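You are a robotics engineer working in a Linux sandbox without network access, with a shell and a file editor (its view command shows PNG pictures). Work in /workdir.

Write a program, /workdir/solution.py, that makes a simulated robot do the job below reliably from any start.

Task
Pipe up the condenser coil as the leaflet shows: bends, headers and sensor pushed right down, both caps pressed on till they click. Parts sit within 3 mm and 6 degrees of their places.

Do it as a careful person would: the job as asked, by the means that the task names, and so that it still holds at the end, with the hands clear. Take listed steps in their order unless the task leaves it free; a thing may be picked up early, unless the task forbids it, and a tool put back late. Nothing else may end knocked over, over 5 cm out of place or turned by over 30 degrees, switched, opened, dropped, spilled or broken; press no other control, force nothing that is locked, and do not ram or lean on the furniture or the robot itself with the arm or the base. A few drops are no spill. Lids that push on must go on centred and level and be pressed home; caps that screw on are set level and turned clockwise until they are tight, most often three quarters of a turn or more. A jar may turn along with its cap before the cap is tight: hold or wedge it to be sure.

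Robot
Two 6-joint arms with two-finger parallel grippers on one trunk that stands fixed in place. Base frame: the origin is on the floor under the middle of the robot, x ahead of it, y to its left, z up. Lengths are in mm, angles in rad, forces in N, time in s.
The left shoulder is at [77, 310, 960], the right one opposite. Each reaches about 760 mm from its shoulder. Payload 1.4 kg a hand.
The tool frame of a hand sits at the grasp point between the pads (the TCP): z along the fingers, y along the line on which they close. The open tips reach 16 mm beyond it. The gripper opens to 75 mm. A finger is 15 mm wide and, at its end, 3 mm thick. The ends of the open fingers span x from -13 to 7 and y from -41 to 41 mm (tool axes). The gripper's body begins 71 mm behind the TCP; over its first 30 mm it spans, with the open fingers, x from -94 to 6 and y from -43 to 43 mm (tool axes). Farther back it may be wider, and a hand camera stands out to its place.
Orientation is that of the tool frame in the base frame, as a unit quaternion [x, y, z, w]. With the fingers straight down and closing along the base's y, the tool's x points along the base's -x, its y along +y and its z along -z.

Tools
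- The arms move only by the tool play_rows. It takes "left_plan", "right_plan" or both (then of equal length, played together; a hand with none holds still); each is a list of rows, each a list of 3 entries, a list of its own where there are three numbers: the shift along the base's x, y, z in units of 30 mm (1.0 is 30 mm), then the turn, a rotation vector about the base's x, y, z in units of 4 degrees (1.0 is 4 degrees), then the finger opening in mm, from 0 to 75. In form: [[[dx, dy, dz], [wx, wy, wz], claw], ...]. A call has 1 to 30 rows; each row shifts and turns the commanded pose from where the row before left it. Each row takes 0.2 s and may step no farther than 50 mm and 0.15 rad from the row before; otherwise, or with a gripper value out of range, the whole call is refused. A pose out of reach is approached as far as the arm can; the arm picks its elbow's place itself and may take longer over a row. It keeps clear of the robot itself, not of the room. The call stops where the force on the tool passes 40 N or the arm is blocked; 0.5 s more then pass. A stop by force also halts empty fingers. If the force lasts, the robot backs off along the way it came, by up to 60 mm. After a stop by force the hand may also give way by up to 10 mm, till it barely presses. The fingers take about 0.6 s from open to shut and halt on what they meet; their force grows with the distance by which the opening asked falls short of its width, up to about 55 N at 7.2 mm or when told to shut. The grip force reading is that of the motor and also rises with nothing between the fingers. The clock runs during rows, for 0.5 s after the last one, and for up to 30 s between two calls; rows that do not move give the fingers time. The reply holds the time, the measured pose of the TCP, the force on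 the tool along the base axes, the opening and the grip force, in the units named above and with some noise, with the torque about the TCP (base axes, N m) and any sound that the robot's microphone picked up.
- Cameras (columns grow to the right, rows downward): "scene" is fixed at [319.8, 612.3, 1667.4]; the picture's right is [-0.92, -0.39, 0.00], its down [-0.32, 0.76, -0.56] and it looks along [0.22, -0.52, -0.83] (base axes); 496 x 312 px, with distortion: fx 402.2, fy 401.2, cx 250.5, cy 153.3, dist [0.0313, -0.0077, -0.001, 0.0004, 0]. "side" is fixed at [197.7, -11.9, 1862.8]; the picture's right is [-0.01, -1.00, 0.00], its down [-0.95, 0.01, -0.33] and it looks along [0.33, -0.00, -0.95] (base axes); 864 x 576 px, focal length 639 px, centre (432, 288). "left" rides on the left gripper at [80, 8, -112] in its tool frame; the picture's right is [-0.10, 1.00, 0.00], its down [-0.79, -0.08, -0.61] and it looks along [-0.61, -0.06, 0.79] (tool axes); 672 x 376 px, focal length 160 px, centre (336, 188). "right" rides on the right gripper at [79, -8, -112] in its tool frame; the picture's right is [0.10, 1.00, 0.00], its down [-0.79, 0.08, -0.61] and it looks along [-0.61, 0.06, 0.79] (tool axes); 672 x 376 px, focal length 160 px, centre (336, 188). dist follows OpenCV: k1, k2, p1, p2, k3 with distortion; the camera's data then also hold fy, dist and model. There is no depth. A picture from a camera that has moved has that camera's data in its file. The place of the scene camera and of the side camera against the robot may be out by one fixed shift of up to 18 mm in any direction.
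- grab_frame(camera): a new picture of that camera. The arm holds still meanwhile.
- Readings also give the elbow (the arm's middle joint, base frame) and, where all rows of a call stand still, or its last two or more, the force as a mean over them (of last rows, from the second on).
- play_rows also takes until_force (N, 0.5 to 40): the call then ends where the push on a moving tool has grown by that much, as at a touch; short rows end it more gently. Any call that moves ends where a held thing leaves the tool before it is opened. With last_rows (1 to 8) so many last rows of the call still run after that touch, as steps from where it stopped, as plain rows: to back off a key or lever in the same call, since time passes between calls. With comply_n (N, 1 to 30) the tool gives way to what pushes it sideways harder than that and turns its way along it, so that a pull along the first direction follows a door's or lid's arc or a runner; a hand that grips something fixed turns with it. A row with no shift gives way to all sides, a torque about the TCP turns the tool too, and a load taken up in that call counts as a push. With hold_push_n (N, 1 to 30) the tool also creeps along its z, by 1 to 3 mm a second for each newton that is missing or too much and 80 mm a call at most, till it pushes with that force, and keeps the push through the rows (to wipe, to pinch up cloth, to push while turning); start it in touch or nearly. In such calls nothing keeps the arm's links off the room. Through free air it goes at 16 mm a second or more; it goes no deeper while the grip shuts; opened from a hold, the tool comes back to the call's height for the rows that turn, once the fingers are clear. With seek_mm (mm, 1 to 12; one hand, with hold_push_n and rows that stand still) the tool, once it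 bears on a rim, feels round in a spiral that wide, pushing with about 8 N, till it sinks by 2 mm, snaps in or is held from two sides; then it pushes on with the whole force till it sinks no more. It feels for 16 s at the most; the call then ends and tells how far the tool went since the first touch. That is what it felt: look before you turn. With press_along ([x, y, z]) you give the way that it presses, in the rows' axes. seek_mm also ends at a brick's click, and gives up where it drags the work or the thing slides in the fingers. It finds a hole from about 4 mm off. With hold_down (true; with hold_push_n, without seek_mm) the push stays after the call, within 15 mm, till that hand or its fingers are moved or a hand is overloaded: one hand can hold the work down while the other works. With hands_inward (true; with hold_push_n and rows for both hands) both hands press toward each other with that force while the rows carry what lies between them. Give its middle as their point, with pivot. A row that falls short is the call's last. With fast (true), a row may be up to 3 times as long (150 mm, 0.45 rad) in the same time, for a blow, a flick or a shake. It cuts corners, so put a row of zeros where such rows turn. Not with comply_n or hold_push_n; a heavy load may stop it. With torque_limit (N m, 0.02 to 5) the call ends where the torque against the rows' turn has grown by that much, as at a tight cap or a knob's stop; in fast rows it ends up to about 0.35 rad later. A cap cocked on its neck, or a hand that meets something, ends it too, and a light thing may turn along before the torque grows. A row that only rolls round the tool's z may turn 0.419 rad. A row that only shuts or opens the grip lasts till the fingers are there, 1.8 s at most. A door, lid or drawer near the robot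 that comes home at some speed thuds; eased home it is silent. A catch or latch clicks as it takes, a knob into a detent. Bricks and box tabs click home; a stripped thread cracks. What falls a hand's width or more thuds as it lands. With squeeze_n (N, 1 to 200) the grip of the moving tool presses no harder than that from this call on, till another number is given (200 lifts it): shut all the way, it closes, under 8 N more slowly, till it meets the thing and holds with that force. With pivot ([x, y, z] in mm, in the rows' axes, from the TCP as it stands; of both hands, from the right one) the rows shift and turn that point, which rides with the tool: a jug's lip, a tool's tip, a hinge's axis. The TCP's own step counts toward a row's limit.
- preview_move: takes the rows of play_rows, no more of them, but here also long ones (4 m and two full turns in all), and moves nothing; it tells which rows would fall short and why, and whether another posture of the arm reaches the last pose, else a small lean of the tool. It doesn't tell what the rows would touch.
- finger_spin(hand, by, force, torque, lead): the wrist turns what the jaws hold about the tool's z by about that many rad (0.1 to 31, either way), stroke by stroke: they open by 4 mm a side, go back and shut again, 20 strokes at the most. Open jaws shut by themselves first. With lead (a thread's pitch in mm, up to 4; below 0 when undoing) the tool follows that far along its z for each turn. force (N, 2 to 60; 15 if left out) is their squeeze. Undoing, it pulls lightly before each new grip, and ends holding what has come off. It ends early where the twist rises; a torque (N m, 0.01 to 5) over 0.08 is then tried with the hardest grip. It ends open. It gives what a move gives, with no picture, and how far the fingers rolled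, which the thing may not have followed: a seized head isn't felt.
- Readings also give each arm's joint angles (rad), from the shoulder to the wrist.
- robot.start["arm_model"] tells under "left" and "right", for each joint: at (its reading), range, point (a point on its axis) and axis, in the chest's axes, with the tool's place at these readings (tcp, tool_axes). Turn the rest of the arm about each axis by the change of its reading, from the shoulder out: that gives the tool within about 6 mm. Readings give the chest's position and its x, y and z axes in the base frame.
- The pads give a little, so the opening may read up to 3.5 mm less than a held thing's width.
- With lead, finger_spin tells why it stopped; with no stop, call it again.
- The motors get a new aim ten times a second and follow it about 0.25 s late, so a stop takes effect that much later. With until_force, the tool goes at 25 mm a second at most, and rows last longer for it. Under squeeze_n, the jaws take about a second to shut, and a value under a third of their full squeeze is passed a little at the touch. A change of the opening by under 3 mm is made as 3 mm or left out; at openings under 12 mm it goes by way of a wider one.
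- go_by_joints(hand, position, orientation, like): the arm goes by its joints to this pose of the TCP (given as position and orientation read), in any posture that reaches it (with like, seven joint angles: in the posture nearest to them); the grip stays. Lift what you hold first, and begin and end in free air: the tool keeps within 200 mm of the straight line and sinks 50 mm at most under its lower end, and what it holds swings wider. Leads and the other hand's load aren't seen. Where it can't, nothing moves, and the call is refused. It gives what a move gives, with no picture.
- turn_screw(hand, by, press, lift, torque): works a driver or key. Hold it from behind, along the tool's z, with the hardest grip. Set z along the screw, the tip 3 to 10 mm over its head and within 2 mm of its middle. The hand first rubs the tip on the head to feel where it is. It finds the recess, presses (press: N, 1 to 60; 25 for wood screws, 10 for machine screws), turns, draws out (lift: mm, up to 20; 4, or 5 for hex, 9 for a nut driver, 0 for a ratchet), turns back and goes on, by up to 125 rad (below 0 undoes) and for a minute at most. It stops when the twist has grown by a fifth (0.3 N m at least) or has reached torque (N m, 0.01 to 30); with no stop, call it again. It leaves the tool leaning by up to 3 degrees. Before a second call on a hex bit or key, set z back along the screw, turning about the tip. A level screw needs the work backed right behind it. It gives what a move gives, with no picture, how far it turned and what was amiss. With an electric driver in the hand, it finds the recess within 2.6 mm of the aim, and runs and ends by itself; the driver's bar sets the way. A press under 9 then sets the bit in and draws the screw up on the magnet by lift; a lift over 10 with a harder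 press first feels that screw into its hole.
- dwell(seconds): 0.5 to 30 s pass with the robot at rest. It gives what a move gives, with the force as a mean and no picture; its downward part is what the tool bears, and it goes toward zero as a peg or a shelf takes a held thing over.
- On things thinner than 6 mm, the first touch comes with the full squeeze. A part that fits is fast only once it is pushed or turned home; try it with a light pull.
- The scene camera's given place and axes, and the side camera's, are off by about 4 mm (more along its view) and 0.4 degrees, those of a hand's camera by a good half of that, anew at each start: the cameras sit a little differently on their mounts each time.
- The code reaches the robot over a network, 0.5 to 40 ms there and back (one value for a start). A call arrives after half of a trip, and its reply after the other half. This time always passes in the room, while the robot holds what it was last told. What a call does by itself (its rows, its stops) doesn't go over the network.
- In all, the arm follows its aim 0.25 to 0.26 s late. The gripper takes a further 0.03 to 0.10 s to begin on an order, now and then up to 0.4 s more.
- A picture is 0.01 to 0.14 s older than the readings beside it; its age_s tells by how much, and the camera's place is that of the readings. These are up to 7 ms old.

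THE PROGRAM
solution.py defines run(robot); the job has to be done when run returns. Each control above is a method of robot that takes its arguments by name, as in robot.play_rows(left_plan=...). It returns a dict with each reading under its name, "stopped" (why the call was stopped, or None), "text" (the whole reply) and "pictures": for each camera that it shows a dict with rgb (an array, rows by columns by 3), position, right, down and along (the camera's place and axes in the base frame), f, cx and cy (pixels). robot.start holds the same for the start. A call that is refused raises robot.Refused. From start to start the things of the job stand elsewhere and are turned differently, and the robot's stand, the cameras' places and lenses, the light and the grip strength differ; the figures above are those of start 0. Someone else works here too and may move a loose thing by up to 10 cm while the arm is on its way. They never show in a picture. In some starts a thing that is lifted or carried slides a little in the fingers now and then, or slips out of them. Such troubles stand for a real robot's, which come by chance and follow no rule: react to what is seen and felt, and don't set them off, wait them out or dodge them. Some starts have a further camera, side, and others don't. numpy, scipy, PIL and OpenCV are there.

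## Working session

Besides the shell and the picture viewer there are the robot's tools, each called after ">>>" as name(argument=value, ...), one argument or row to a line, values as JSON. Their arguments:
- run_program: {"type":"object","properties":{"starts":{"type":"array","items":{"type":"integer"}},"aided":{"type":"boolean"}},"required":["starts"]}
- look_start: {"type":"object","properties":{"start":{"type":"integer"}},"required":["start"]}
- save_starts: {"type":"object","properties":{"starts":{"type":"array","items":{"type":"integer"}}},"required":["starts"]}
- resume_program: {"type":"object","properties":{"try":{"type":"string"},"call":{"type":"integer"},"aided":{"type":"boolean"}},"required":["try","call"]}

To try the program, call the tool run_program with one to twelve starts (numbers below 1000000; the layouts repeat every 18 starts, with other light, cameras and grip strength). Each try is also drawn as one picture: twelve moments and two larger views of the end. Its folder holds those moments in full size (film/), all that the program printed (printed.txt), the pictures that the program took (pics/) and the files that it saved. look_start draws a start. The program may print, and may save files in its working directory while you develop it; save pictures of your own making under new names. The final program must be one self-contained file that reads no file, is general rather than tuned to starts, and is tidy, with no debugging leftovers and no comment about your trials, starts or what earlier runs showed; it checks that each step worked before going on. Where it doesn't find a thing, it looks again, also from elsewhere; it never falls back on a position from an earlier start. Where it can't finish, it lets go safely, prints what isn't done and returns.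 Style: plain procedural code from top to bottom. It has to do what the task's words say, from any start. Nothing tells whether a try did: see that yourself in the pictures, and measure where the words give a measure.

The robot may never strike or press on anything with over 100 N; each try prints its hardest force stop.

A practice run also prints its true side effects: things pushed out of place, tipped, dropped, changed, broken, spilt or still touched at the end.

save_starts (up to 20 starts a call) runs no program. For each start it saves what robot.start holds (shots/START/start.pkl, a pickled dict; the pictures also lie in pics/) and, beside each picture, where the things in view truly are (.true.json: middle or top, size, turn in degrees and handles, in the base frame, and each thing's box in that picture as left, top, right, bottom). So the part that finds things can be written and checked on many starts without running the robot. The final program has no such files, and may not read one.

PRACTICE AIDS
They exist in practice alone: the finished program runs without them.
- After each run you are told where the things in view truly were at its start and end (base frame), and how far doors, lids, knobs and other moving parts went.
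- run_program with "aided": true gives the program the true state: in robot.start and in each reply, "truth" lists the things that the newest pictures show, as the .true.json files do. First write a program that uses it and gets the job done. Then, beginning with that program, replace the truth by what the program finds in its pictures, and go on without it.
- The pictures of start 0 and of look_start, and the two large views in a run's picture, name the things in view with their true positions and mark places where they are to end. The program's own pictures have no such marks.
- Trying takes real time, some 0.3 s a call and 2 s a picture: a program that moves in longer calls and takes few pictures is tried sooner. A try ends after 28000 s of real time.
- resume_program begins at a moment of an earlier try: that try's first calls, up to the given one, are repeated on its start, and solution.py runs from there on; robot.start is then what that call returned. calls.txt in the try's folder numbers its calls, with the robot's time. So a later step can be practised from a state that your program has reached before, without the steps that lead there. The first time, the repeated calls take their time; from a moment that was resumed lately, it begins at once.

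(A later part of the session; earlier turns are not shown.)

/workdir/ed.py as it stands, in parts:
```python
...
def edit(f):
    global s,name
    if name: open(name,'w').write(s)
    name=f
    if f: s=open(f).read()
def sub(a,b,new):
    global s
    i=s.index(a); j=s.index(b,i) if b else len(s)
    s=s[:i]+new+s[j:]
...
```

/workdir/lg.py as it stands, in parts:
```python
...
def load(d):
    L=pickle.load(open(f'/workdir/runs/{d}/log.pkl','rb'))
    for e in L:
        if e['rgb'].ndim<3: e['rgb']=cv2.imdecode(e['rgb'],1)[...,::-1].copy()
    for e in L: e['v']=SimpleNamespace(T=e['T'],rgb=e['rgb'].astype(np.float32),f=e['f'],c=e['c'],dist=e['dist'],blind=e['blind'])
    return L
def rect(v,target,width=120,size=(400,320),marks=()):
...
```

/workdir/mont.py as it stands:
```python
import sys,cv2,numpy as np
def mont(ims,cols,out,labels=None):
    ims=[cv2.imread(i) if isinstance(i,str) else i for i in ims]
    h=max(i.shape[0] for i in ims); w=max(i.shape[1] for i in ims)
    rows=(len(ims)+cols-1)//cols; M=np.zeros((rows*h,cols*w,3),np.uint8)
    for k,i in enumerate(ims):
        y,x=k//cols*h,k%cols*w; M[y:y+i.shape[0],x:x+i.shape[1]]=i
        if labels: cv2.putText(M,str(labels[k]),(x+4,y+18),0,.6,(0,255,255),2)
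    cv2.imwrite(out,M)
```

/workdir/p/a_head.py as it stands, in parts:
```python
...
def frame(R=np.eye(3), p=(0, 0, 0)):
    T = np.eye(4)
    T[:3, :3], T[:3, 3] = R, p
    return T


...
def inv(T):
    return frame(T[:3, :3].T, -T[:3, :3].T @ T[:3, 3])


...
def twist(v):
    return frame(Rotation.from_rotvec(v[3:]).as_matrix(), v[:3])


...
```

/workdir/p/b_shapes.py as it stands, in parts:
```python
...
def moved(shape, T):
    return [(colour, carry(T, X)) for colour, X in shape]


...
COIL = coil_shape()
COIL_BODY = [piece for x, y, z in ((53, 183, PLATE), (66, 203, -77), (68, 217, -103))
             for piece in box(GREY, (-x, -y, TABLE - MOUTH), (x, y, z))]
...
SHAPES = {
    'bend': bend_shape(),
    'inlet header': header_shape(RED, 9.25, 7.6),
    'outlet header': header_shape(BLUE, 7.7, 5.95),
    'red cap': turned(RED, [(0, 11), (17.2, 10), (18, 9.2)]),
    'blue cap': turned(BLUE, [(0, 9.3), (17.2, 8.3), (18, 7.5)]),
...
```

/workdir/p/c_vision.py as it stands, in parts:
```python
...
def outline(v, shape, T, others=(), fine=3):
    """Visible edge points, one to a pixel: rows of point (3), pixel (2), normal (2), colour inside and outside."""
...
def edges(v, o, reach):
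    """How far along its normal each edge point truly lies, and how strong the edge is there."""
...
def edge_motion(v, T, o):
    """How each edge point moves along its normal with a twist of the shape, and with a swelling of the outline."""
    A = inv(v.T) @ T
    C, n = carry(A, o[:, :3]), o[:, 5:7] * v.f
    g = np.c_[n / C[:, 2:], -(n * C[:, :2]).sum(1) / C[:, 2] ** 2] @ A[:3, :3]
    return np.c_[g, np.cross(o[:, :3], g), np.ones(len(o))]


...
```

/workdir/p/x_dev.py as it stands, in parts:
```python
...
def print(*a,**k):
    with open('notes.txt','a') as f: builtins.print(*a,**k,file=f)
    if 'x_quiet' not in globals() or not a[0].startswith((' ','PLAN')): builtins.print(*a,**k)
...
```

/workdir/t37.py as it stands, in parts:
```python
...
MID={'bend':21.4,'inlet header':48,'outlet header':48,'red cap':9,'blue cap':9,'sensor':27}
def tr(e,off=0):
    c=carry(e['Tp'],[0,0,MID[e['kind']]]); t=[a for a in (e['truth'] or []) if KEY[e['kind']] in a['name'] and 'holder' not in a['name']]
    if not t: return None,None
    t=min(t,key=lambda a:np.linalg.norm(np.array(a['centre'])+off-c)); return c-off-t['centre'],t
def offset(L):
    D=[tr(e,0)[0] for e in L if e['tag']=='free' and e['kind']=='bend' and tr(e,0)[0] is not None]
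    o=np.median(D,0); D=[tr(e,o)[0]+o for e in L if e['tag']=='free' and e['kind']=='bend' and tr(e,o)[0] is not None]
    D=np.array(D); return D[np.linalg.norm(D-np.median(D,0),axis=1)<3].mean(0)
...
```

```bash
cd /workdir; cat p/h_work.py
```

```text
# ---------------------------------------------------------------- taking a part and seating it

def part_pose(hand):
    return tool_pose(hand) @ camera_mount(hand) @ S.arms[hand].held.grip


def foot(hand):
    """The foot of the held part, in the tool's axes."""
    return (camera_mount(hand) @ S.arms[hand].held.grip)[:3, 3]


def holding(hand, T):
    """The tool pose that puts the held part at T."""
    return T @ inv(camera_mount(hand) @ S.arms[hand].held.grip)


def check_hold(hand):
    if S.reading[hand + '_width'] < 6:
        raise Trouble('the part is not in the hand')


def pick(option):
    """Look at the part from three heights on the way down to it, and grip it."""
    hand, part, g = option.hand, option.part, option.grasp
    arm, opening, others = S.arms[hand], opening_for(part.kind, g.width), scenery([part])
    use(hand)
    travel(hand, raised(hand, part.T @ g.T, 60), opening)
    v = glance(hand)
    f = search(v, part.shape, part.T, resting(part.T, 8, 2, 1), (14, 14, 0), others=others)
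    keep('pre', v, Tp=f.T, kind=part.kind); note('found', f.score, f.count, deg(untwist(inv(part.T) @ f.T)))
    if f.score < 0.35 or np.linalg.norm((f.T - part.T)[:3, 3]) > 10:
        raise Trouble('the part is not where it was')
    shake = adjoint(g.T) @ spread(0.7, 1.3, 0.7, 0.15, 0.15, 0.15) @ adjoint(g.T).T
    for height, within in ((25, 3), (0, 1.8), (0, 1.8), (0, 1.8)):
        part.T = f.T
        settle(hand, raised(hand, f.T @ g.T, height) if height else f.T @ g.T, PAD, within, height=within + 1)
        v = glance(hand)
        f = fit([v], part.shape, f.T, f.cov + shake, (4, 3, 2, 1.5, 1.5), others)
        aside = carry(inv(tool_pose(hand)) @ f.T @ g.T, PAD) - PAD
        keep('pre', v, Tp=f.T, kind=part.kind); note('found', f.score, f.count, deg(untwist(inv(part.T) @ f.T)), aside)
        if f.points > 40 and f.score < 0.3:
            raise Trouble('the part is not where it was')
        if height == 0 and np.linalg.norm(aside) < 3.2:
            break
    part.grip = part.gripped = inv(tool_pose(hand) @ frame(p=(0, aside[1], 0)) @ camera_mount(hand)) @ f.T
    width = set_fingers(hand, 0)
    note('grip', width, g.width)
    if not g.width - 5 < width < g.width + 3:
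        set_fingers(hand, opening)
        raise Trouble('the grip missed')
    arm.held, part.T, part.done = part, None, False


def lift(hand, height):
    if glide(hand, up(height) @ tool_pose(hand)):
        raise Trouble('the part could not be lifted')
    check_hold(hand)


def see_held(hand):
    """Correct the arm's place and the grip on the held part from a picture, also where it has slid in the fingers."""
    check_hold(hand)
    part, v, others = S.arms[hand].held, look(hand), scenery()
    T = v.T @ part.gripped
    A = adjoint(inv(T) @ tool_pose(hand) @ frame(p=PAD))
    firm, loose, far = spread(1, 1, 1, 2, 2, 2), A @ spread(2.5, 1, 2.5, 5, 6, 5) @ A.T, (6, 4, 3, 2, 1.5, 1.5)
    if part.kind in CAPS:  # a header swings easily in the fingers, and shows it well
        f = fit([v], part.shape, v.T @ part.grip, loose, far, others, T)
    else:
        f = fit([v], part.shape, v.T @ part.grip, firm, others=others, expected=T)
    keep('held', v, Tp=f.T, kind=part.kind, gripped=T); note('held', v.anchored, untwist(S.arms[hand].drift)[:3], f.score, f.count, deg(untwist(inv(T) @ f.T)), S.reading[hand + '_width'])
    for doubt, poor, gain in ((firm, 0.72, 1.25), (loose, 0.55, 1.4)):
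        if f.score < poor:
            doubt = doubt + resting(T, 0, 6, 0)
            slid = max((fit([v], part.shape, up(-drop) @ T, doubt, far, others, T) for drop in (-4, 0, 4, 8, 12)), key=worth)
            if slid.score > 0.6 and worth(slid) > gain * worth(f):
                f, part.gripped = slid, inv(v.T) @ slid.T
            keep('slid', v, Tp=slid.T, kind=part.kind); note('slid', slid.score, slid.count, f is slid, (slid.T - T)[:3, 3], deg(untwist(inv(T) @ slid.T))[3:])
    part.grip = inv(v.T) @ f.T


def best_way(hand, seat):
    """The way round in which the held part, as it is gripped, goes best into its seat."""
    targets, maps, width = np.array(ways_round(S.arms[hand].held.kind, seat)), relief(), S.reading[hand + '_width']
    merit = fitness(hand, up(4) @ holding(hand, targets), maps, gripper_points(width + 4))
    if merit.max() < NEVER / 2:
        raise Trouble('the grip does not suit the seat')
    return targets[np.argmax(merit + np.maximum(fitness(hand, holding(hand, targets), maps, gripper_points(width + CLEAR)), -50))]


def skid(hand, T):
    """How far the foot of a part held at T skids on a rim for each mm that the hand goes on down."""
    q, point = joints_for(hand, holding(hand, T)), foot(hand)
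    way = carry(forward(hand, q + torques(hand, q, [0, 0, 0.01], point) / STIFFNESS), point) - carry(forward(hand, q), point)
    return way * [1, 1, 0] / way[2]


def proud(hand, target):
    """How high the held part is above its seat."""
    check_hold(hand)
    return (part_pose(hand) - target)[2, 3]


def half_span(kind):
    """How far a part's legs are from its middle."""
    return 2 * PITCH if kind in CAPS else PITCH / 2 * (kind == 'bend')


def astray(kind, T, target):
    """How far beside its place the worse leg of a part is."""
    legs = [[s * half_span(kind), 0, 0] for s in (1, -1)]
    return np.linalg.norm((carry(T, legs) - carry(target, legs))[:, :2], axis=1).max()


def line_up(hand, T):
    """Bring the held part to T in free air, by eye."""
    kind = S.arms[hand].held.kind
    settle(hand, holding(hand, up(9) @ T), foot(hand), 3, height=6)
    for count in range(5):
        see_held(hand)
        note('hover', (part_pose(hand) - T)[:3, 3], np.degrees(part_pose(hand)[:2, 2]), astray(kind, part_pose(hand), T))
        if count and astray(kind, part_pose(hand), T) < 1.4 + half_span(kind) / 100:
            break
        settle(hand, holding(hand, T), foot(hand), 1.1, 3)


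def wiggle(hand, T, sunk):
    """Press the held part lightly on a rim while circling and twisting it a little, until it sinks that far."""
    twisting = min(140 / max(half_span(S.arms[hand].held.kind), 1), 6)
    for first in range(0, 60, 20):
        way = []
        for k in range(first, first + 20):
            size = min(k / 14, 1)
            shift = at(3 * size * np.cos(k * 0.24), 3 * size * np.sin(k * 0.24), 0, twisting * size * np.sin(k * 0.55))
            q = joints_for(hand, holding(hand, T @ shift))
            way.append(q + torques(hand, q, [0, 0, -1.7], foot(hand)) / STIFFNESS)
        if play(hand, steps(hand, commanded(hand), way[0], 5) + trembling(way, 1.4, 1.4)) or proud(hand, T) < -sunk:
            break


def insert(hand, target, depth, beyond):
    """Lower the held part into its seat, aiming that far beyond it. Tells whether it is seen to have gone in."""
    sight = (target - holding(hand, target) @ camera_mount(hand))[:3, 3] * [1, 1, 0]
    aim = frame(p=beyond * sight / np.linalg.norm(sight) - 3 * skid(hand, target)) @ target
    note('aim', (aim - target)[:2, 3])
    line_up(hand, up(depth + 7) @ aim)
    for height in (depth - 7, max(depth - 14, -2)):
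        glide(hand, holding(hand, up(height) @ aim), 1.5)
        note('sunk', (part_pose(hand) - target)[:3, 3], np.degrees(part_pose(hand)[:2, 2]))
    if proud(hand, target) > depth - 6:
        wiggle(hand, target @ up(depth - 1), 5)
        note('wiggled', (part_pose(hand) - target)[:3, 3], np.degrees(part_pose(hand)[:2, 2]))
    if not -6 < proud(hand, target) < depth - 5:
        return False
    glide(hand, holding(hand, up(max(proud(hand, target) - 5, -2)) @ target), 1.5)
    see_held(hand)
    note('centred', (part_pose(hand) - target)[:3, 3], np.degrees(part_pose(hand)[:2, 2]), astray(S.arms[hand].held.kind, part_pose(hand), target))
    return astray(S.arms[hand].held.kind, part_pose(hand), target) < 4.5 and -6 < proud(hand, target) < depth - 5


def push_down(hand, target):
    """Take the held part right down in its seat and hold it upright there."""
    for force in (0, 4, 0):
        if proud(hand, target) < 4 and lean_of(part_pose(hand)) < 2:
            break
        if force and proud(hand, target) >= 4:
            glide(hand, holding(hand, target), 3, force, foot(hand))
        glide(hand, holding(hand, up(-2) @ target), 2)
        see_held(hand)
        note('pushed', (part_pose(hand) - target)[:3, 3], np.degrees(part_pose(hand)[:2, 2]))


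def thrust(hand, target, forces):
    """Lean on the held part as hard as the wrist allows, then give it short thrusts until it is heard to click.

    This ends at once where the part turns out not to rest on anything.
    """
    T, point = holding(hand, up(proud(hand, target)) @ target), foot(hand)
    rest = joints_for(hand, T)
    yields = torques(hand, rest, [0, 0, -1], point) / STIFFNESS
    steady = min(7, 0.11 / abs(yields[3:]).max())
    base = rest + yields * steady
    stopped = glide(hand, T, 8, steady, point)
    for force in forces:
        if stopped or clicked() or proud(hand, target) < -7:
            break
        way = steps(hand, base, rest + yields * force, 140, 0.4)
        stopped = play(hand, steps(hand, commanded(hand), base, 10)) or play(hand, way + way[-2::-1] + [base], fast=True)
        note('thrust', force, (part_pose(hand) - target)[:3, 3], S.heard)
    glide(hand, holding(hand, up(np.clip(proud(hand, target), -1, 4)) @ target), 8)


def clicked():
    return any('snap' in sound or 'click' in sound for sound in S.heard)


def release(hand, T):
    """Let go of the held part, which is expected at T, and lift the hand clear."""
    arm = S.arms[hand]
    part, arm.held = arm.held, None
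    part.T = T
    set_fingers(hand, min(S.reading[hand + '_width'] + CLEAR, 75))
    glide(hand, raised(hand, tool_pose(hand), 30))
    return part


def stand(hand, T):
    """Stand the held part on the table at about T."""
    travel(hand, raised(hand, holding(hand, T), 45))
    see_held(hand)
    settle(hand, holding(hand, up(12) @ T), foot(hand), 3)
    see_held(hand)
    glide(hand, holding(hand, T), 1.5, 3.5, foot(hand))
    note('stood', (part_pose(hand) - T)[:3, 3], np.degrees(part_pose(hand)[:2, 2]))
    release(hand, at(*part_pose(hand)[:2, 3], TABLE, yaw_of(part_pose(hand))))


def measure(views, part, target):
    """The best fit of a part that should be in its seat, from the nearest pictures together and from each alone."""
    near = sorted((v for v in views if v.anchored), key=lambda v: np.linalg.norm((v.T - target)[:3, 3]))[:3] or views[:1]
    others, doubt = scenery([part]), spread(0.8, 0.8, 5, 4, 4, 1.5)
    for group in [near] + [[v] for v in near if len(near) > 1]:
        f = fit(group, part.shape, target, doubt, (5, 4, 3, 2, 1.5, 1.5), others)
        keep('free', group[0], Tp=f.T, kind=part.kind); note('seen', part.kind, len(group), group[0].anchored, f.score, f.count, (f.T - target)[:3, 3], np.degrees(f.T[:2, 2]))
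        if f.score > 0.55 and f.count > 25:
            return f.T
    return None


def judge(views, job):
    """Measure a job's part. Tells whether it is right down and upright, or None if the pictures do not show that.

    A cap that has clicked is one piece with its header, so that is measured in its place.
    """
    base = job.on or job
    T = measure(views, base.part, base.seat)
    if T is None:
        return None
    good = abs(T - base.seat)[2, 3] < 2.5 and lean_of(T) < (3 if base.kind in CAPS else 8)
    base.part.T = base.seat if good else T
    job.part.T, job.part.done = base.part.T @ inv(base.seat) @ job.seat, good
    job.entered = astray(base.kind, T, base.seat) < 3.5 and (T - base.seat)[2, 3] < base.depth - 5
    base.part.done = base.part.done and job.entered
    return good


def close_views(hand, T):
    """Pictures of a place on the coil from several sides."""
    views, maps = [], relief()
    for bearing in (-40, 0, 40):
        options = np.array([pointing(*T[:3, 3] + [0, 0, z], bearing_of(hand, T) + bearing, tilt) @ up(-back)
                            for tilt in (35, 50) for z in (30, 60, 90) for back in (50, 90)])
        travel(hand, options[fitness(hand, up(-12) @ options, maps, gripper_points(75)).argmax()], 75)
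        views.append(look(hand))
    return views


def put(hand, job):
    """Bring the held part over its seat and put it in; a cap until it clicks. Tells which way round it went in."""
    S.heard = []
    for beyond in (0, -2, 1.5, -3.5, 0, -1, 3, -2):
        target = best_way(hand, job.seat)
        travel(hand, raised(hand, holding(hand, target), job.depth + 35))
        see_held(hand)
        if insert(hand, target, job.depth, beyond):
            push_down(hand, target)
            if job.forces:
                thrust(hand, target, job.forces)
            if clicked() or not job.on:
                return target
        lift(hand, job.depth + 15 - proud(hand, target))
    raise Trouble('the part does not go home')


def leave(hand, job, target):
    """Let go of a part in its seat and check it, from several sides if need be."""
    job.part, job.seat = release(hand, target), target
    if not judge([look(hand)], job):
        verdict = judge(close_views(hand, target), job)
        if verdict is None:
            S.parts, job.part = [part for part in S.parts if part is not job.part], None
        if not verdict:
            raise Trouble('the part does not sit right')
```

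```bash
cd /workdir; cat p/i_rake.py p/k_job.py p/x_dev.py p/x8.py; cat lg.py t37.py t35.py ed.py
```

```text
# ---------------------------------------------------------------- fetching a cap that is out of reach

STROKE, BEHIND = 24, 25  # how far one stroke draws the cap, and how far behind the cap's middle the leg comes down


def near_hand(part):
    return 'left' if part.T[1, 3] > 0 else 'right'


def within_reach(cap, T, maps, enough):
    """Whether a cap at T can be taken with some reach and room to spare."""
    hand = near_hand(cap)
    poses = at(*T[:3, 3], bearing_of(hand, T)) @ np.array([g.T for g in pinches(range(-45, 46, 15), range(26, 58, 4), 5, 0)])
    return fitness(hand, poses, maps, gripper_points(22 + CLEAR)).max() >= enough


def rake_poses(spot, bearing):
    """Header poses that dip one leg to the table at a spot, with the rest of the header nearer to the robot."""
    return np.array([at(*spot[:2], TABLE + 5.5, bearing + yaw) @ frame(turn('y', np.radians(dip))) @ at(-2 * PITCH, 0, 0, flip)
                     for yaw in range(-50, 51, 10) for dip in (8, 14) for flip in (0, 180)])


def rake_wish(header, cap):
    """For each hand, how well each grasp of the header suits raking the cap with it."""
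    hand, grasps = near_hand(cap), np.array([g.T for g in GRASPS[header.kind]])
    bearing = bearing_of(hand, cap.T)
    spot = carry(at(*cap.T[:3, 3], bearing), (BEHIND, 0, 0))
    merit = np.max([reach_merit(hand, T @ grasps, (0, 30)) for T in rake_poses(spot, bearing)], 0)
    in_view = abs(carry_all(grasps, SIGHT[-1])[:, 1]) > 50
    by_stub = carry_all(grasps, PAD)[:, 2] > 70
    return {side: np.where(by_stub & (side == hand), merit + 25 * in_view, NEVER) for side in SIDE}


def carry_all(poses, point):
    return poses[:, :3, :3] @ point + poses[:, :3, 3]


def plan_stroke(hand, cap):
    """The header's first pose, relative to the cap's place, and the pull that takes the cap towards a handy spot."""
    maps, with_cap, points, options = relief([cap]), relief(), hand_points(hand), []
    bearing, rim = bearing_of(hand, cap.T), np.vstack([ring((0, 0, 10), r, n=12) for r in (5, 11)])
    for angle in range(-75, 76, 15):
        way = turn('z', np.radians(bearing + angle))[:, 0]
        for length in range(10, 130, 6):
            goal = frame(p=cap.T[:3, 3] - way * length)
            room = clearance(maps, goal[None], rim)[0]
            if room < 2:
                break
            if within_reach(cap, goal, maps, 42):
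                pull = -way * (min(length, STROKE) + BEHIND - 16)
                starts = rake_poses(cap.T[:3, 3] + way * BEHIND, bearing)
                merit = np.min([fitness(hand, frame(p=pull * t) @ holding(hand, starts), maps, points) for t in (0, 0.5, 1)], 0)
                merit -= 0.1 * abs(np.arange(len(starts)) // 4 - 5) * 10
                start = frame(p=-cap.T[:3, 3] * [1, 1, 0]) @ starts[merit.argmax()]
                options.append((merit.max() - 0.3 * length + room, start, pull))
                break
    best = max(options, key=lambda option: option[0], default=(NEVER,))
    return best[1:] if best[0] > NEVER / 2 else None


def far_cap(header):
    """The cap that belongs on this header, if it stands out of reach."""
    for cap in S.parts:
        if cap.kind == CAPS.get(header.kind) and not on_coil(cap) and not within_reach(cap, cap.T, relief([header, cap]), 35):
            return cap
    return None


def follow(hand, cap):
    """Find the cap again near where it is expected. Tells whether it was seen; it must be if it is in plain view."""
    v = glance(hand)
    f = search(v, cap.shape, cap.T, resting(cap.T, 8, 1.5, 1), (16, 16, 0), others=scenery([cap]) + held_shape(hand, v.T))
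    keep('rake', v, Tp=f.T, kind=cap.kind); note('follow', f.score, f.count, f.T[:3, 3], (f.T - cap.T)[:3, 3])
    if f.points > 60 and f.score < 0.3:
        raise Trouble('the cap is not where it was')
    if f.score > 0.5 and f.count > 15:
        cap.T = f.T
    return cap.T is f.T


def rake(hand, cap):
    """Draw a far cap nearer, stroke by stroke, with a leg of the held header."""
    for _ in range(8):
        stroke = None if within_reach(cap, cap.T, relief([cap]), 37) else plan_stroke(hand, cap)
        if stroke is None:
            return
        start, pull = stroke
        note('stroke', cap.T[:2, 3], pull, yaw_of(start))
        travel(hand, raised(hand, holding(hand, at(*cap.T[:2, 3], 0) @ start), 50))
        see_held(hand)
        for height, within in ((30, 3), (22, 1.5)):
            follow(hand, cap)
            settle(hand, holding(hand, at(*cap.T[:2, 3], height) @ start), foot(hand), within)
        T, way = holding(hand, at(*cap.T[:2, 3], 0) @ start), pull / np.linalg.norm(pull)
        glide(hand, T)
        note('down', miss(hand, T, foot(hand)))
        glide(hand, frame(p=pull) @ T, 2)
        note('pulled', miss(hand, frame(p=pull) @ T, foot(hand)))
        glide(hand, frame(p=pull - 8 * way + [0, 0, 30]) @ T)
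        cap.T = frame(p=pull - (BEHIND - 16) * way) @ cap.T
        if not follow(hand, cap):
            travel(hand, raised(hand, tool_pose(hand), 90))
            follow(hand, cap)


# ---------------------------------------------------------------- the job

TRIES = 6


def seat(a, b):
    """Where the foot of a part that joins two mouths belongs."""
    across = MOUTHS[b] - MOUTHS[a]
    return S.coil @ at(*(MOUTHS[a] + MOUTHS[b])[:2] / 2, -12.5, np.degrees(np.arctan2(across[1], across[0])))


def list_jobs():
    """The leaflet's steps, each with the part's seat, how deep it goes in, the thrusts it may need and what it sits on."""
    def job(kind, T, depth=12.5, forces=(), on=None):
        return SimpleNamespace(kind=kind, seat=T, depth=depth, forces=forces, on=on, part=None, entered=False, tries=0)

    in_rows, diagonal = [(1, 2), (5, 6), (9, 10), (13, 14), (17, 18), (21, 22)], [(8, 16), (3, 11), (12, 20), (7, 15)]
    headers = [job('inlet header', seat(0, 4)), job('outlet header', seat(19, 23))]
    caps = [job(CAPS[on.kind], on.seat @ up(81), 15, (16, 20, 25, 30, 36, 44, 52), on) for on in headers]
    sensor = job('sensor', S.coil @ at(*WELL) @ up(-24), 24, (12,))
    return [job('bend', seat(*pair)) for pair in in_rows + diagonal] + headers + caps + [sensor]


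def finished(job):
    return job.part is not None and job.part.done


def free_hand():
    """Lift the working hand clear, and stand what it still holds on the table."""
    hand = S.busy
    if hand is None:
        return
    arm = S.arms[hand]
    if arm.held and S.reading[hand + '_width'] < 6:
        arm.held = None
        S.parts = [part for part in S.parts if part.T is not None]
    glide(hand, raised(hand, tool_pose(hand), 40))
    if arm.held:
        spots = free_spots(arm.held.kind)
        merit = fitness(hand, holding(hand, spots), relief(), gripper_points(S.reading[hand + '_width'] + CLEAR))
        stand(hand, spots[np.argmax(merit - np.linalg.norm(spots[:, :2, 3] - [450, 200 * SIDE[hand]], axis=1) / 50)])


def attempt(job, whim):
    """Take a part for this job and seat it, or bring it to where it can be gripped better."""
    parts = [job.part] if job.part else [part for part in S.parts if part.kind == job.kind and not on_coil(part)]
    if not parts:
        raise Trouble('the part is not found')
    cap = far_cap(parts[0]) if job.kind in CAPS else None
    option = cap and choose(parts, job.seat, whim, rake_wish(parts[0], cap))
    if not option:
        cap, option = None, choose(parts, job.seat, whim, None)
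    if not option:
        if job.on and far_cap(job.on.part):  # the header has to come off again, to rake the cap nearer
            job.on.part.done = False
        raise Trouble('the part is out of reach')
    say_plan(option)
    hand, in_place = option.hand, job.part and job.entered and option.direct and not cap
    pick(option)
    job.part = None
    if in_place:
        target = min(ways_round(job.kind, job.seat), key=lambda T: np.linalg.norm(T - part_pose(hand)))
        see_held(hand)
        push_down(hand, target)
        return leave(hand, job, target)
    lift(hand, 30)
    if cap:
        rake(hand, cap)
    if option.direct:
        leave(hand, job, put(hand, job))
    else:
        stand(hand, option.target)


def next_job(jobs):
    """The first step that is not done, can be done now and has not been given up."""
    ready = [job for job in jobs if not finished(job) and job.tries < TRIES and (job.on is None or finished(job.on))]
    return ready[0] if ready else None


def work(jobs):
    while next_job(jobs):
        job = next_job(jobs)
        try:
            if S.upset:
                free_hand()
                survey()
                S.upset = False
            attempt(job, min(2 * job.tries, 8))
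        except Trouble as trouble:
            print(f'{job.kind}: {trouble}', S.reading['time'], S.heard)
            S.upset = True
        job.tries += 1


def inspect(jobs):
    """Measure all seated parts again from both hands."""
    views = []
    for hand, side in SIDE.items():
        use(hand)
        views += close_views(hand, S.coil @ at(0, 90 * side, 20))
    for v in views: keep('end', v, anchored=v.anchored)
    for job in filter(finished, jobs):
        if not any(other.on is job and other.part for other in jobs):
            judge(views, job)


def set_up(robot):
    S.robot, S.reading, S.random = robot, robot.start, np.random.default_rng(0)
    S.arms, S.parts, S.fixtures, S.heard, S.busy, S.upset = {}, [], [], [], None, True
    v = view(robot.start['pictures']['scene'])
    rough = spot_coil(v, np.array([640, 25, MOUTH]), (150, 225, 0), range(-12, 13, 4))
    S.coil = fit([v], COIL, rough, spread(10, 10, 0.1, 0.01, 0.01, 3), (2, 1.5, 1.5)).T
    for hand in SIDE:
        set_up_arm(hand)
    for hand in SIDE:
        travel(hand, rest_pose(hand))


import pickle, time
np.set_printoptions(precision=2, suppress=True, linewidth=200)
LOG=[]
def deg(v): return np.r_[v[:3],np.degrees(v[3:])]
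def keep(tag,v,**k):
    LOG.append(dict(tag=tag,T=v.T,rgb=cv2.imencode('.jpg',v.rgb.astype(np.uint8)[...,::-1],[1,97,cv2.IMWRITE_JPEG_SAMPLING_FACTOR,cv2.IMWRITE_JPEG_SAMPLING_FACTOR_444])[1],f=v.f,c=v.c,dist=v.dist,blind=v.blind,coil=S.coil,parts=[(p.kind,p.T) for p in S.parts],time=S.reading['time'],truth=getattr(S,'truth',None),**k))
def dump(): pickle.dump(LOG,open('log.pkl','wb'))
def truth(name,near=None):
    t=[a for a in S.truth if name in a['name']]
    if near is not None: t=[min(t,key=lambda a:np.linalg.norm(np.array(a['centre'])-near))]
    return t
import builtins
def print(*a,**k):
    with open('notes.txt','a') as f: builtins.print(*a,**k,file=f)
    if 'x_quiet' not in globals() or not a[0].startswith((' ','PLAN')): builtins.print(*a,**k)
def note(*a): print('   ',*[round(float(x),2) if isinstance(x,(float,np.floating)) else x for x in a])
def say_plan(o):
    T=o.part.T@o.grasp.T; U=o.target@o.grasp.T
    print('PLAN %.0fs'%S.reading['time'],'' if getattr(o,'direct',1) else 'VIA %s'%o.target[:2,3],o.part.kind,o.hand,round(o.merit),o.part.T[:3,3].round(),'tilt',round(180-lean_of(T)),'cant',round(np.degrees(np.arcsin(U[2,1]))),o.grasp.width,'margin',margin(o.hand,np.array([T,U])).round(),'gap',clearance(relief(),np.array([T,U]),gripper_points(opening_for(o.part.kind,o.grasp.width))))
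x_quiet=1
def run(robot):
    jobs=[]
    try:
        grab=robot.grab_frame
        class Wrap:
            def __getattr__(self,n): return getattr(robot,n)
            def grab_frame(self,**k):
                r=grab(**k); S.truth=r.get('truth'); return r
        set_up(Wrap()); jobs=list_jobs()
        work(jobs)
        inspect(jobs)
        work(jobs)
        use(None)
    finally:
        dump(); print('done',''.join(str(int(finished(j))) for j in jobs),S.reading['time'])
import glob,sys
for f in sorted(glob.glob('/workdir/p/[a-w]_*.py')): exec(compile(open(f).read(),f,'exec'))
exec(open('/workdir/p/x_dev.py').read())
from mont import mont
def load(d):
    L=pickle.load(open(f'/workdir/runs/{d}/log.pkl','rb'))
    for e in L:
        if e['rgb'].ndim<3: e['rgb']=cv2.imdecode(e['rgb'],1)[...,::-1].copy()
    for e in L: e['v']=SimpleNamespace(T=e['T'],rgb=e['rgb'].astype(np.float32),f=e['f'],c=e['c'],dist=e['dist'],blind=e['blind'])
    return L
def rect(v,target,width=120,size=(400,320),marks=()):
    T=v.T; z=np.array(target,float)-T[:3,3]; f=size[0]*np.linalg.norm(z)/width; z/=np.linalg.norm(z); x=np.cross(z,(0,0,1)); x/=np.linalg.norm(x); y=np.cross(z,x)
    a,b=np.meshgrid(np.arange(size[0])-size[0]/2+.5,np.arange(size[1])-size[1]/2+.5)
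    D=(a[...,None]*x+b[...,None]*y+f*z)@T[:3,:3]
    im=cv2.remap(np.ascontiguousarray(v.rgb[...,::-1]),pixels(v,D).astype(np.float32),None,cv2.INTER_CUBIC).clip(0,255).astype(np.uint8)
    for P,col in marks:
        P=P-T[:3,3]
        for p in P:
            if p@z>10: cv2.circle(im,(int(p@x/(p@z)*f+size[0]/2),int(p@y/(p@z)*f+size[1]/2)),1 if size[1]>500 else 0,col,-1)
    return im
def partview(e,kind='bend',width=120,size=(400,320),coil=True):
    v=e['v']; T=e['Tp']; oth=[x for k,t in e['parts'] if t is not None and np.linalg.norm(t[:3,3]-T[:3,3])>8 for x in moved(SHAPES[k],t)]
    m=[(carry(T,outline(v,SHAPES[kind],T,oth+moved(COIL,e['coil']))[:,:3]),(0,255,0))]
    if coil: m.append((carry(e['coil'],outline(v,COIL,e['coil'],oth+moved(SHAPES[kind],T))[:,:3]),(255,255,0)))
    return rect(v,carry(T,[0,0,15]),width,size,m)
from lg import *
KEY={'bend':'coil bend','inlet header':'inlet','outlet header':'outlet','red cap':'red','blue cap':'blue','sensor':'yellow'}
MID={'bend':21.4,'inlet header':48,'outlet header':48,'red cap':9,'blue cap':9,'sensor':27}
def tr(e,off=0):
    c=carry(e['Tp'],[0,0,MID[e['kind']]]); t=[a for a in (e['truth'] or []) if KEY[e['kind']] in a['name'] and 'holder' not in a['name']]
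    if not t: return None,None
    t=min(t,key=lambda a:np.linalg.norm(np.array(a['centre'])+off-c)); return c-off-t['centre'],t
def offset(L):
    D=[tr(e,0)[0] for e in L if e['tag']=='free' and e['kind']=='bend' and tr(e,0)[0] is not None]
    o=np.median(D,0); D=[tr(e,o)[0]+o for e in L if e['tag']=='free' and e['kind']=='bend' and tr(e,o)[0] is not None]
    D=np.array(D); return D[np.linalg.norm(D-np.median(D,0),axis=1)<3].mean(0)
if __name__=='__main__':
  for d in sys.argv[1:]:
    L=load(d); off=offset(L); print('==',d,off,yaw_of(L[0]['coil'])); G=[]; g=[]
    for e in L:
        if e['tag']=='pre':
            if g: G.append(g); g=[]
            last=e
        if e['tag']=='held' and e['Tp'][2,3]>830:
            err,t=tr(e,off)
            if t is None: continue
            s=(e['Tp']-e['T'])[:3,3]*[1,1,0]; s/=np.linalg.norm(s); g.append((e['kind'],e['time'],err@s,err@[-s[1],s[0],0],err[2],t['tilt'],lean_of(e['Tp']),last))
    G.append(g)
    for g in G:
        if not g: continue
        A=np.array([x[2:7] for x in g]); pe=tr(g[0][7],off)[0]
        print('%-13s %4d n%2d'%(g[0][0],g[0][1],len(g)),'along %5.1f aside %5.1f z %5.1f tilt true %.1f est %.1f'%tuple(A.mean(0)),'sd',A.std(0)[:3],'pre err',pe)
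from lg import *
def oth(e): return [x for k,t in e['parts'] if t is not None and ('Tp' not in e or np.linalg.norm(t[:3,3]-e['Tp'][:3,3])>15) for x in moved(SHAPES[k],t)]
def calib(E,Ts,O,make,p,sig,pose_sig=(5,0.1)):
    """generic: shape made by make(p) has the same vertex layout for all p"""
    p=np.array(p,float); p0=p.copy()
    for it,reach in enumerate((3,2,1.5,1.5,1.5)):
        sh=make(p); X0=np.vstack([X for _,X in sh]); D=np.array([(np.vstack([X for _,X in make(p+1e-3*s)])-X0)/1e-3 for s in np.eye(len(p))])
        from scipy.spatial import cKDTree
        tree=cKDTree(X0)
        H=np.diag(1/np.array(sig,float)**2); b=H@(p0-p); keepit=[]; sc=[]; sw=[]
        for e,T,ot in zip(E,Ts,O):
            v=e['v']; o=outline(v,sh,T,ot)
            if len(o)<40: keepit.append(None); continue
            d,st=edges(v,o,reach); J=edge_motion(v,T,o); K=np.einsum('knc,nc->nk',D[:,tree.query(o[:,:3])[1]],J[:,:3])
            w=np.clip((st-2)/8,0,1)/(1+(d/(reach/2.5))**2); sc.append(((abs(d)<.6)&(st>4)).mean())
            P=np.diag(np.r_[[1/pose_sig[0]**2]*3,[1/pose_sig[1]**2]*3,1/.02**2]); A=J.T@(J*w[:,None])+P; B=J.T@(K*w[:,None]); c=J.T@(w*d)
            Ai=np.linalg.inv(A); H=H+K.T@(K*w[:,None])-B.T@Ai@B; b=b+K.T@(w*d)-B.T@Ai@c; keepit.append((Ai,B,c))
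        dp=np.linalg.solve(H,b); p+=dp
        Ts=[T if k is None else T@twist((k[0]@(k[2]-k[1]@dp))[:6]) for T,k in zip(Ts,keepit)]
    return p,round(np.mean(sc),2),Ts
def bend(p):
    r,straight,rz=p; half=PITCH/2
    arc = [ring((half * np.cos(a), 0, straight + (half+rz) * np.sin(a)), r, (-np.sin(a), 0, np.cos(a))) for a in np.linspace(0, np.pi, 13)]
    return loft(COPPER, [ring((half, 0, 0), r)] + arc + [ring((-half, 0, 0), r)])
def coil(p):
    rr,r0,r1,r2,z1,top,plate,wr,wz,wx,wy=p; W=np.array([wx,wy,wz])
    shape = [(colour, ring((centre if colour!=YELLOW else W*[1,1,0]) + [0, 0, plate], rr)) for colour, centre in RINGS]
    for centre in MOUTHS: shape += turned(COPPER, [(top, r0), (z1, r1), (-13.4, r1), (plate, r2)], centre)
    return shape + turned(COPPER, [(0, wr), (plate - wz, wr)], W)
if __name__=='__main__':
  for d in ('024_start0','024_start6','025_start101','025_start104','025_start111','025_start113'):
    L=load(d)
    E=[e for e in L if e.get('kind')=='bend' and e['tag'] in('held',) and e['time']<1420][::2]
    p,sc,Ts=calib(E,[e['Tp'] for e in E],[oth(e)+moved(COIL+COIL_BODY,e['coil']) for e in E],bend,[6.35,17.6,0],[1,1,1])
    print(d,'bend',len(E),p,sc,'depth shift',np.mean([np.linalg.norm((T-e['T'])[:3,3])-np.linalg.norm((e['Tp']-e['T'])[:3,3]) for T,e in zip(Ts,E)]).round(2))
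    E=[e for e in L if e['tag'] in('held',) and e['time']<1420 and e['T'][2,3]>860][::4]
    O=[[x for k,t in e['parts'] if t is not None and t[2,3]>800 for x in moved(SHAPES[k],t)]+moved(SHAPES[e['kind']],e['Tp']) for e in E]
    print(d,'coil',len(E),*calib(E,[e['coil'] for e in E],O,coil,[13.3,8.9,7.15,6.2,-3,0,-17.7,5.5,5.5,30,-166.9],[1,1,1,1,1,.001,1,1,1,1,1])[:2])
s=None; name=None
def edit(f):
    global s,name
    if name: open(name,'w').write(s)
    name=f
    if f: s=open(f).read()
def sub(a,b,new):
    global s
    i=s.index(a); j=s.index(b,i) if b else len(s)
    s=s[:i]+new+s[j:]
def rep(a,b):
    global s
    assert a in s,a
    s=s.replace(a,b)
```

```bash
cd /workdir; nproc; ls runs | tail -20; cat > t38.py <<'EOF'
# apparent edge offsets (mm and px) at the true pose of held parts
from lg import *
from t37 import tr,offset,MID
def oth(e): return [x for k,t in e['parts'] if t is not None and ('Tp' not in e or np.linalg.norm(t[:3,3]-e['Tp'][:3,3])>15) for x in moved(SHAPES[k],t)]
def job(d):
    L=load(d); off=offset(L); out={}
    for e in L:
        if e['tag']=='held' and e['Tp'][2,3]>830:
            err,t=tr(e,off)
            if t is None or np.linalg.norm(err)>7: continue
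            v=e['v']; T=frame(p=-err)@e['Tp']; sh=SHAPES[e['kind']]; ot=oth(e)+moved(COIL+COIL_BODY,e['coil'])
            s=(inv(T)@v.T)[:3,3]; dist=np.linalg.norm(s); s/=dist
            P=np.zeros((7,7)); P[:3,:3]=np.eye(3)/1**2+np.outer(s,s)/0.02**2; P[3:6,3:6]=np.eye(3)/np.radians(1)**2; P[6,6]=1e-3
            sw=0
            for reach in (3,2,1.5,1.5):
                o=outline(v,sh,T,ot)
                if len(o)<20: break
                d_,st=edges(v,o,reach); J=edge_motion(v,T,o); x=np.zeros(7); x[6]=sw
                for _ in range(5):
                    w=np.clip((st-2)/8,0,1)/(1+((d_-J@x)/(reach/5))**2)*2/reach**2
                    x=np.linalg.solve(J.T@(J*w[:,None])+P,J.T@(w*d_))
                T=T@twist(x[:6]); sw=x[6]
            else:
                k=e['kind']
                if k=='bend': k+=' crown' if abs(s[0])>0.6 else ' legs'
                out.setdefault(k,[]).append((sw,len(o),((abs(d_-J@x)<.6)&(st>4)).mean(),dist))
    return d,out
if __name__=='__main__':
    from multiprocessing import Pool
    for d,out in Pool(6).map(job,sys.argv[1:]):
        print(d)
        for k,a in sorted(out.items()): print('  %-14s n%3d'%(k,len(a)),np.mean(a,0),'sd',np.std(a,0)[0].round(2))
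EOF
time python3 t38.py $(ls runs | grep ^026)
```

```text
2
021_start17
021_start3
021_start6
021_start9
022_start1
022_start2
022_start9
023_start9
024_start0
024_start6
025_start101
025_start104
025_start111
025_start113
026_start104
026_start111
026_start113
026_start118
026_start128
026_start139
Still running in the background as job /tmp/bash_jobs.1000/8c9e41eab6a7 (pid 6081).
```

```bash
cd /tmp/bash_jobs.1000/8c9e41eab6a7 && ls; cat stdout stderr; ps aux | grep t38 | head; free -m
```

```text
pid
stderr
stdout
waiter
2
021_start17
021_start3
021_start6
021_start9
022_start1
022_start2
022_start9
023_start9
024_start0
024_start6
025_start101
025_start104
025_start111
025_start113
026_start104
026_start111
026_start113
026_start118
026_start128
026_start139
agent     6126  0.0  0.0   4320  2688 ?        S    12:00   0:00 grep t38
               total        used        free      shared  buff/cache   available
Mem:            3984         474        3600          13          67        3510
Swap:              0           0           0
```

```bash
kill -- -$(cat /tmp/bash_jobs.1000/8c9e41eab6a7/pid); sleep 1; cd /workdir; python3 - <<'EOF'
from ed import *
import ed
ed.edit('lg.py')
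ed.sub("def load(d):","def rect(",'''class Entry(dict):
    def __getitem__(e,k):
        if k=='rgb':
            r=dict.__getitem__(e,'rgb'); return cv2.imdecode(r,1)[...,::-1].copy() if r.ndim<3 else r
        if k=='v': return SimpleNamespace(T=e['T'],rgb=e['rgb'].astype(np.float32),f=e['f'],c=e['c'],dist=e['dist'],blind=e['blind'])
        return dict.__getitem__(e,k)
def load(d):
    return [Entry(e) for e in pickle.load(open(f'/workdir/runs/{d}/log.pkl','rb'))]
''')
ed.edit(None)
EOF
sed -i 's/Pool(6)/Pool(2)/' t38.py; export OMP_NUM_THREADS=1 OPENBLAS_NUM_THREADS=1; time timeout 500 python3 t38.py $(ls runs | grep ^026)
```

```text
026_start104
  bend crown     n 24 [ -0.22 213.79   0.72 147.76] sd 0.22
  bend legs      n 27 [ -0.6  174.     0.86 150.95] sd 0.09
  blue cap       n  4 [ -0.34  70.25   0.88 148.11] sd 0.03
  inlet header   n  4 [ -0.13 849.     0.78 145.11] sd 0.05
  outlet header  n  3 [ -0.21 371.67   0.66 164.46] sd 0.26
  red cap        n  5 [ -0.53  81.2    0.8  145.61] sd 0.07
  sensor         n  5 [ -0.5  104.4    0.78 148.38] sd 0.13
026_start111
  bend crown     n 16 [ -0.18 199.62   0.74 148.02] sd 0.08
  bend legs      n 25 [ -0.34 169.8    0.85 152.05] sd 0.08
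  blue cap       n  4 [ -0.1   37.25   0.9  151.32] sd 0.04
  inlet header   n  4 [  0.23 806.75   0.79 155.68] sd 0.02
  outlet header  n  4 [  0.31 609.25   0.82 163.74] sd 0.04
  sensor         n  5 [ -0.34  98.     0.77 151.8 ] sd 0.03
026_start113
  bend crown     n 31 [ -0.27 192.58   0.76 148.95] sd 0.15
  bend legs      n 30 [ -0.52 183.27   0.86 148.61] sd 0.16
  blue cap       n  4 [ -0.64  65.5    0.82 143.16] sd 0.13
  inlet header   n  4 [  0.05 819.     0.79 158.73] sd 0.08
  outlet header  n  4 [  0.03 646.75   0.8  159.13] sd 0.06
  red cap        n  5 [ -0.06  59.     0.9  148.77] sd 0.07
  sensor         n  4 [ -0.46 102.5    0.76 145.77] sd 0.02
026_start118
  bend crown     n 47 [ -0.26 216.68   0.74 151.61] sd 0.19
  bend legs      n 26 [ -0.42 175.88   0.85 153.32] sd 0.12
  blue cap       n  4 [ -0.11  60.75   0.87 153.43] sd 0.03
  inlet header   n  4 [  0.12 787.25   0.82 170.61] sd 0.07
  outlet header  n  5 [ -0.04 402.6    0.7  164.63] sd 0.1
  red cap        n  7 [ -0.12  65.14   0.93 152.65] sd 0.07
  sensor         n  4 [ -0.56 107.25   0.83 153.66] sd 0.04
026_start128
  bend crown     n 17 [ -0.23 206.82   0.72 149.84] sd 0.13
  bend legs      n 24 [ -0.41 170.38   0.82 153.09] sd 0.08
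  blue cap       n  4 [ -0.17  65.75   0.83 153.19] sd 0.04
  inlet header   n  4 [  0.07 833.75   0.79 162.65] sd 0.02
  outlet header  n  4 [  0.21 570.5    0.78 178.45] sd 0.02
  red cap        n  4 [ -0.22  82.75   0.85 147.66] sd 0.04
  sensor         n  5 [ -0.45 102.2    0.84 156.14] sd 0.05
026_start139
  bend crown     n 18 [ -0.16 211.44   0.78 151.41] sd 0.16
  bend legs      n 30 [ -0.43 171.47   0.83 152.51] sd 0.08
  blue cap       n  5 [ -0.16  69.6    0.77 147.43] sd 0.04
  inlet header   n  5 [ -0.05 792.4    0.84 167.17] sd 0.03
  outlet header  n  4 [  0.24 554.75   0.76 176.49] sd 0.02
  red cap        n  4 [ -0.31  75.75   0.94 154.11] sd 0.02
  sensor         n  6 [ -0.43 110.83   0.77 151.4 ] sd 0.06
real	0m32.277s
user	0m56.679s
sys	0m0.510s
```

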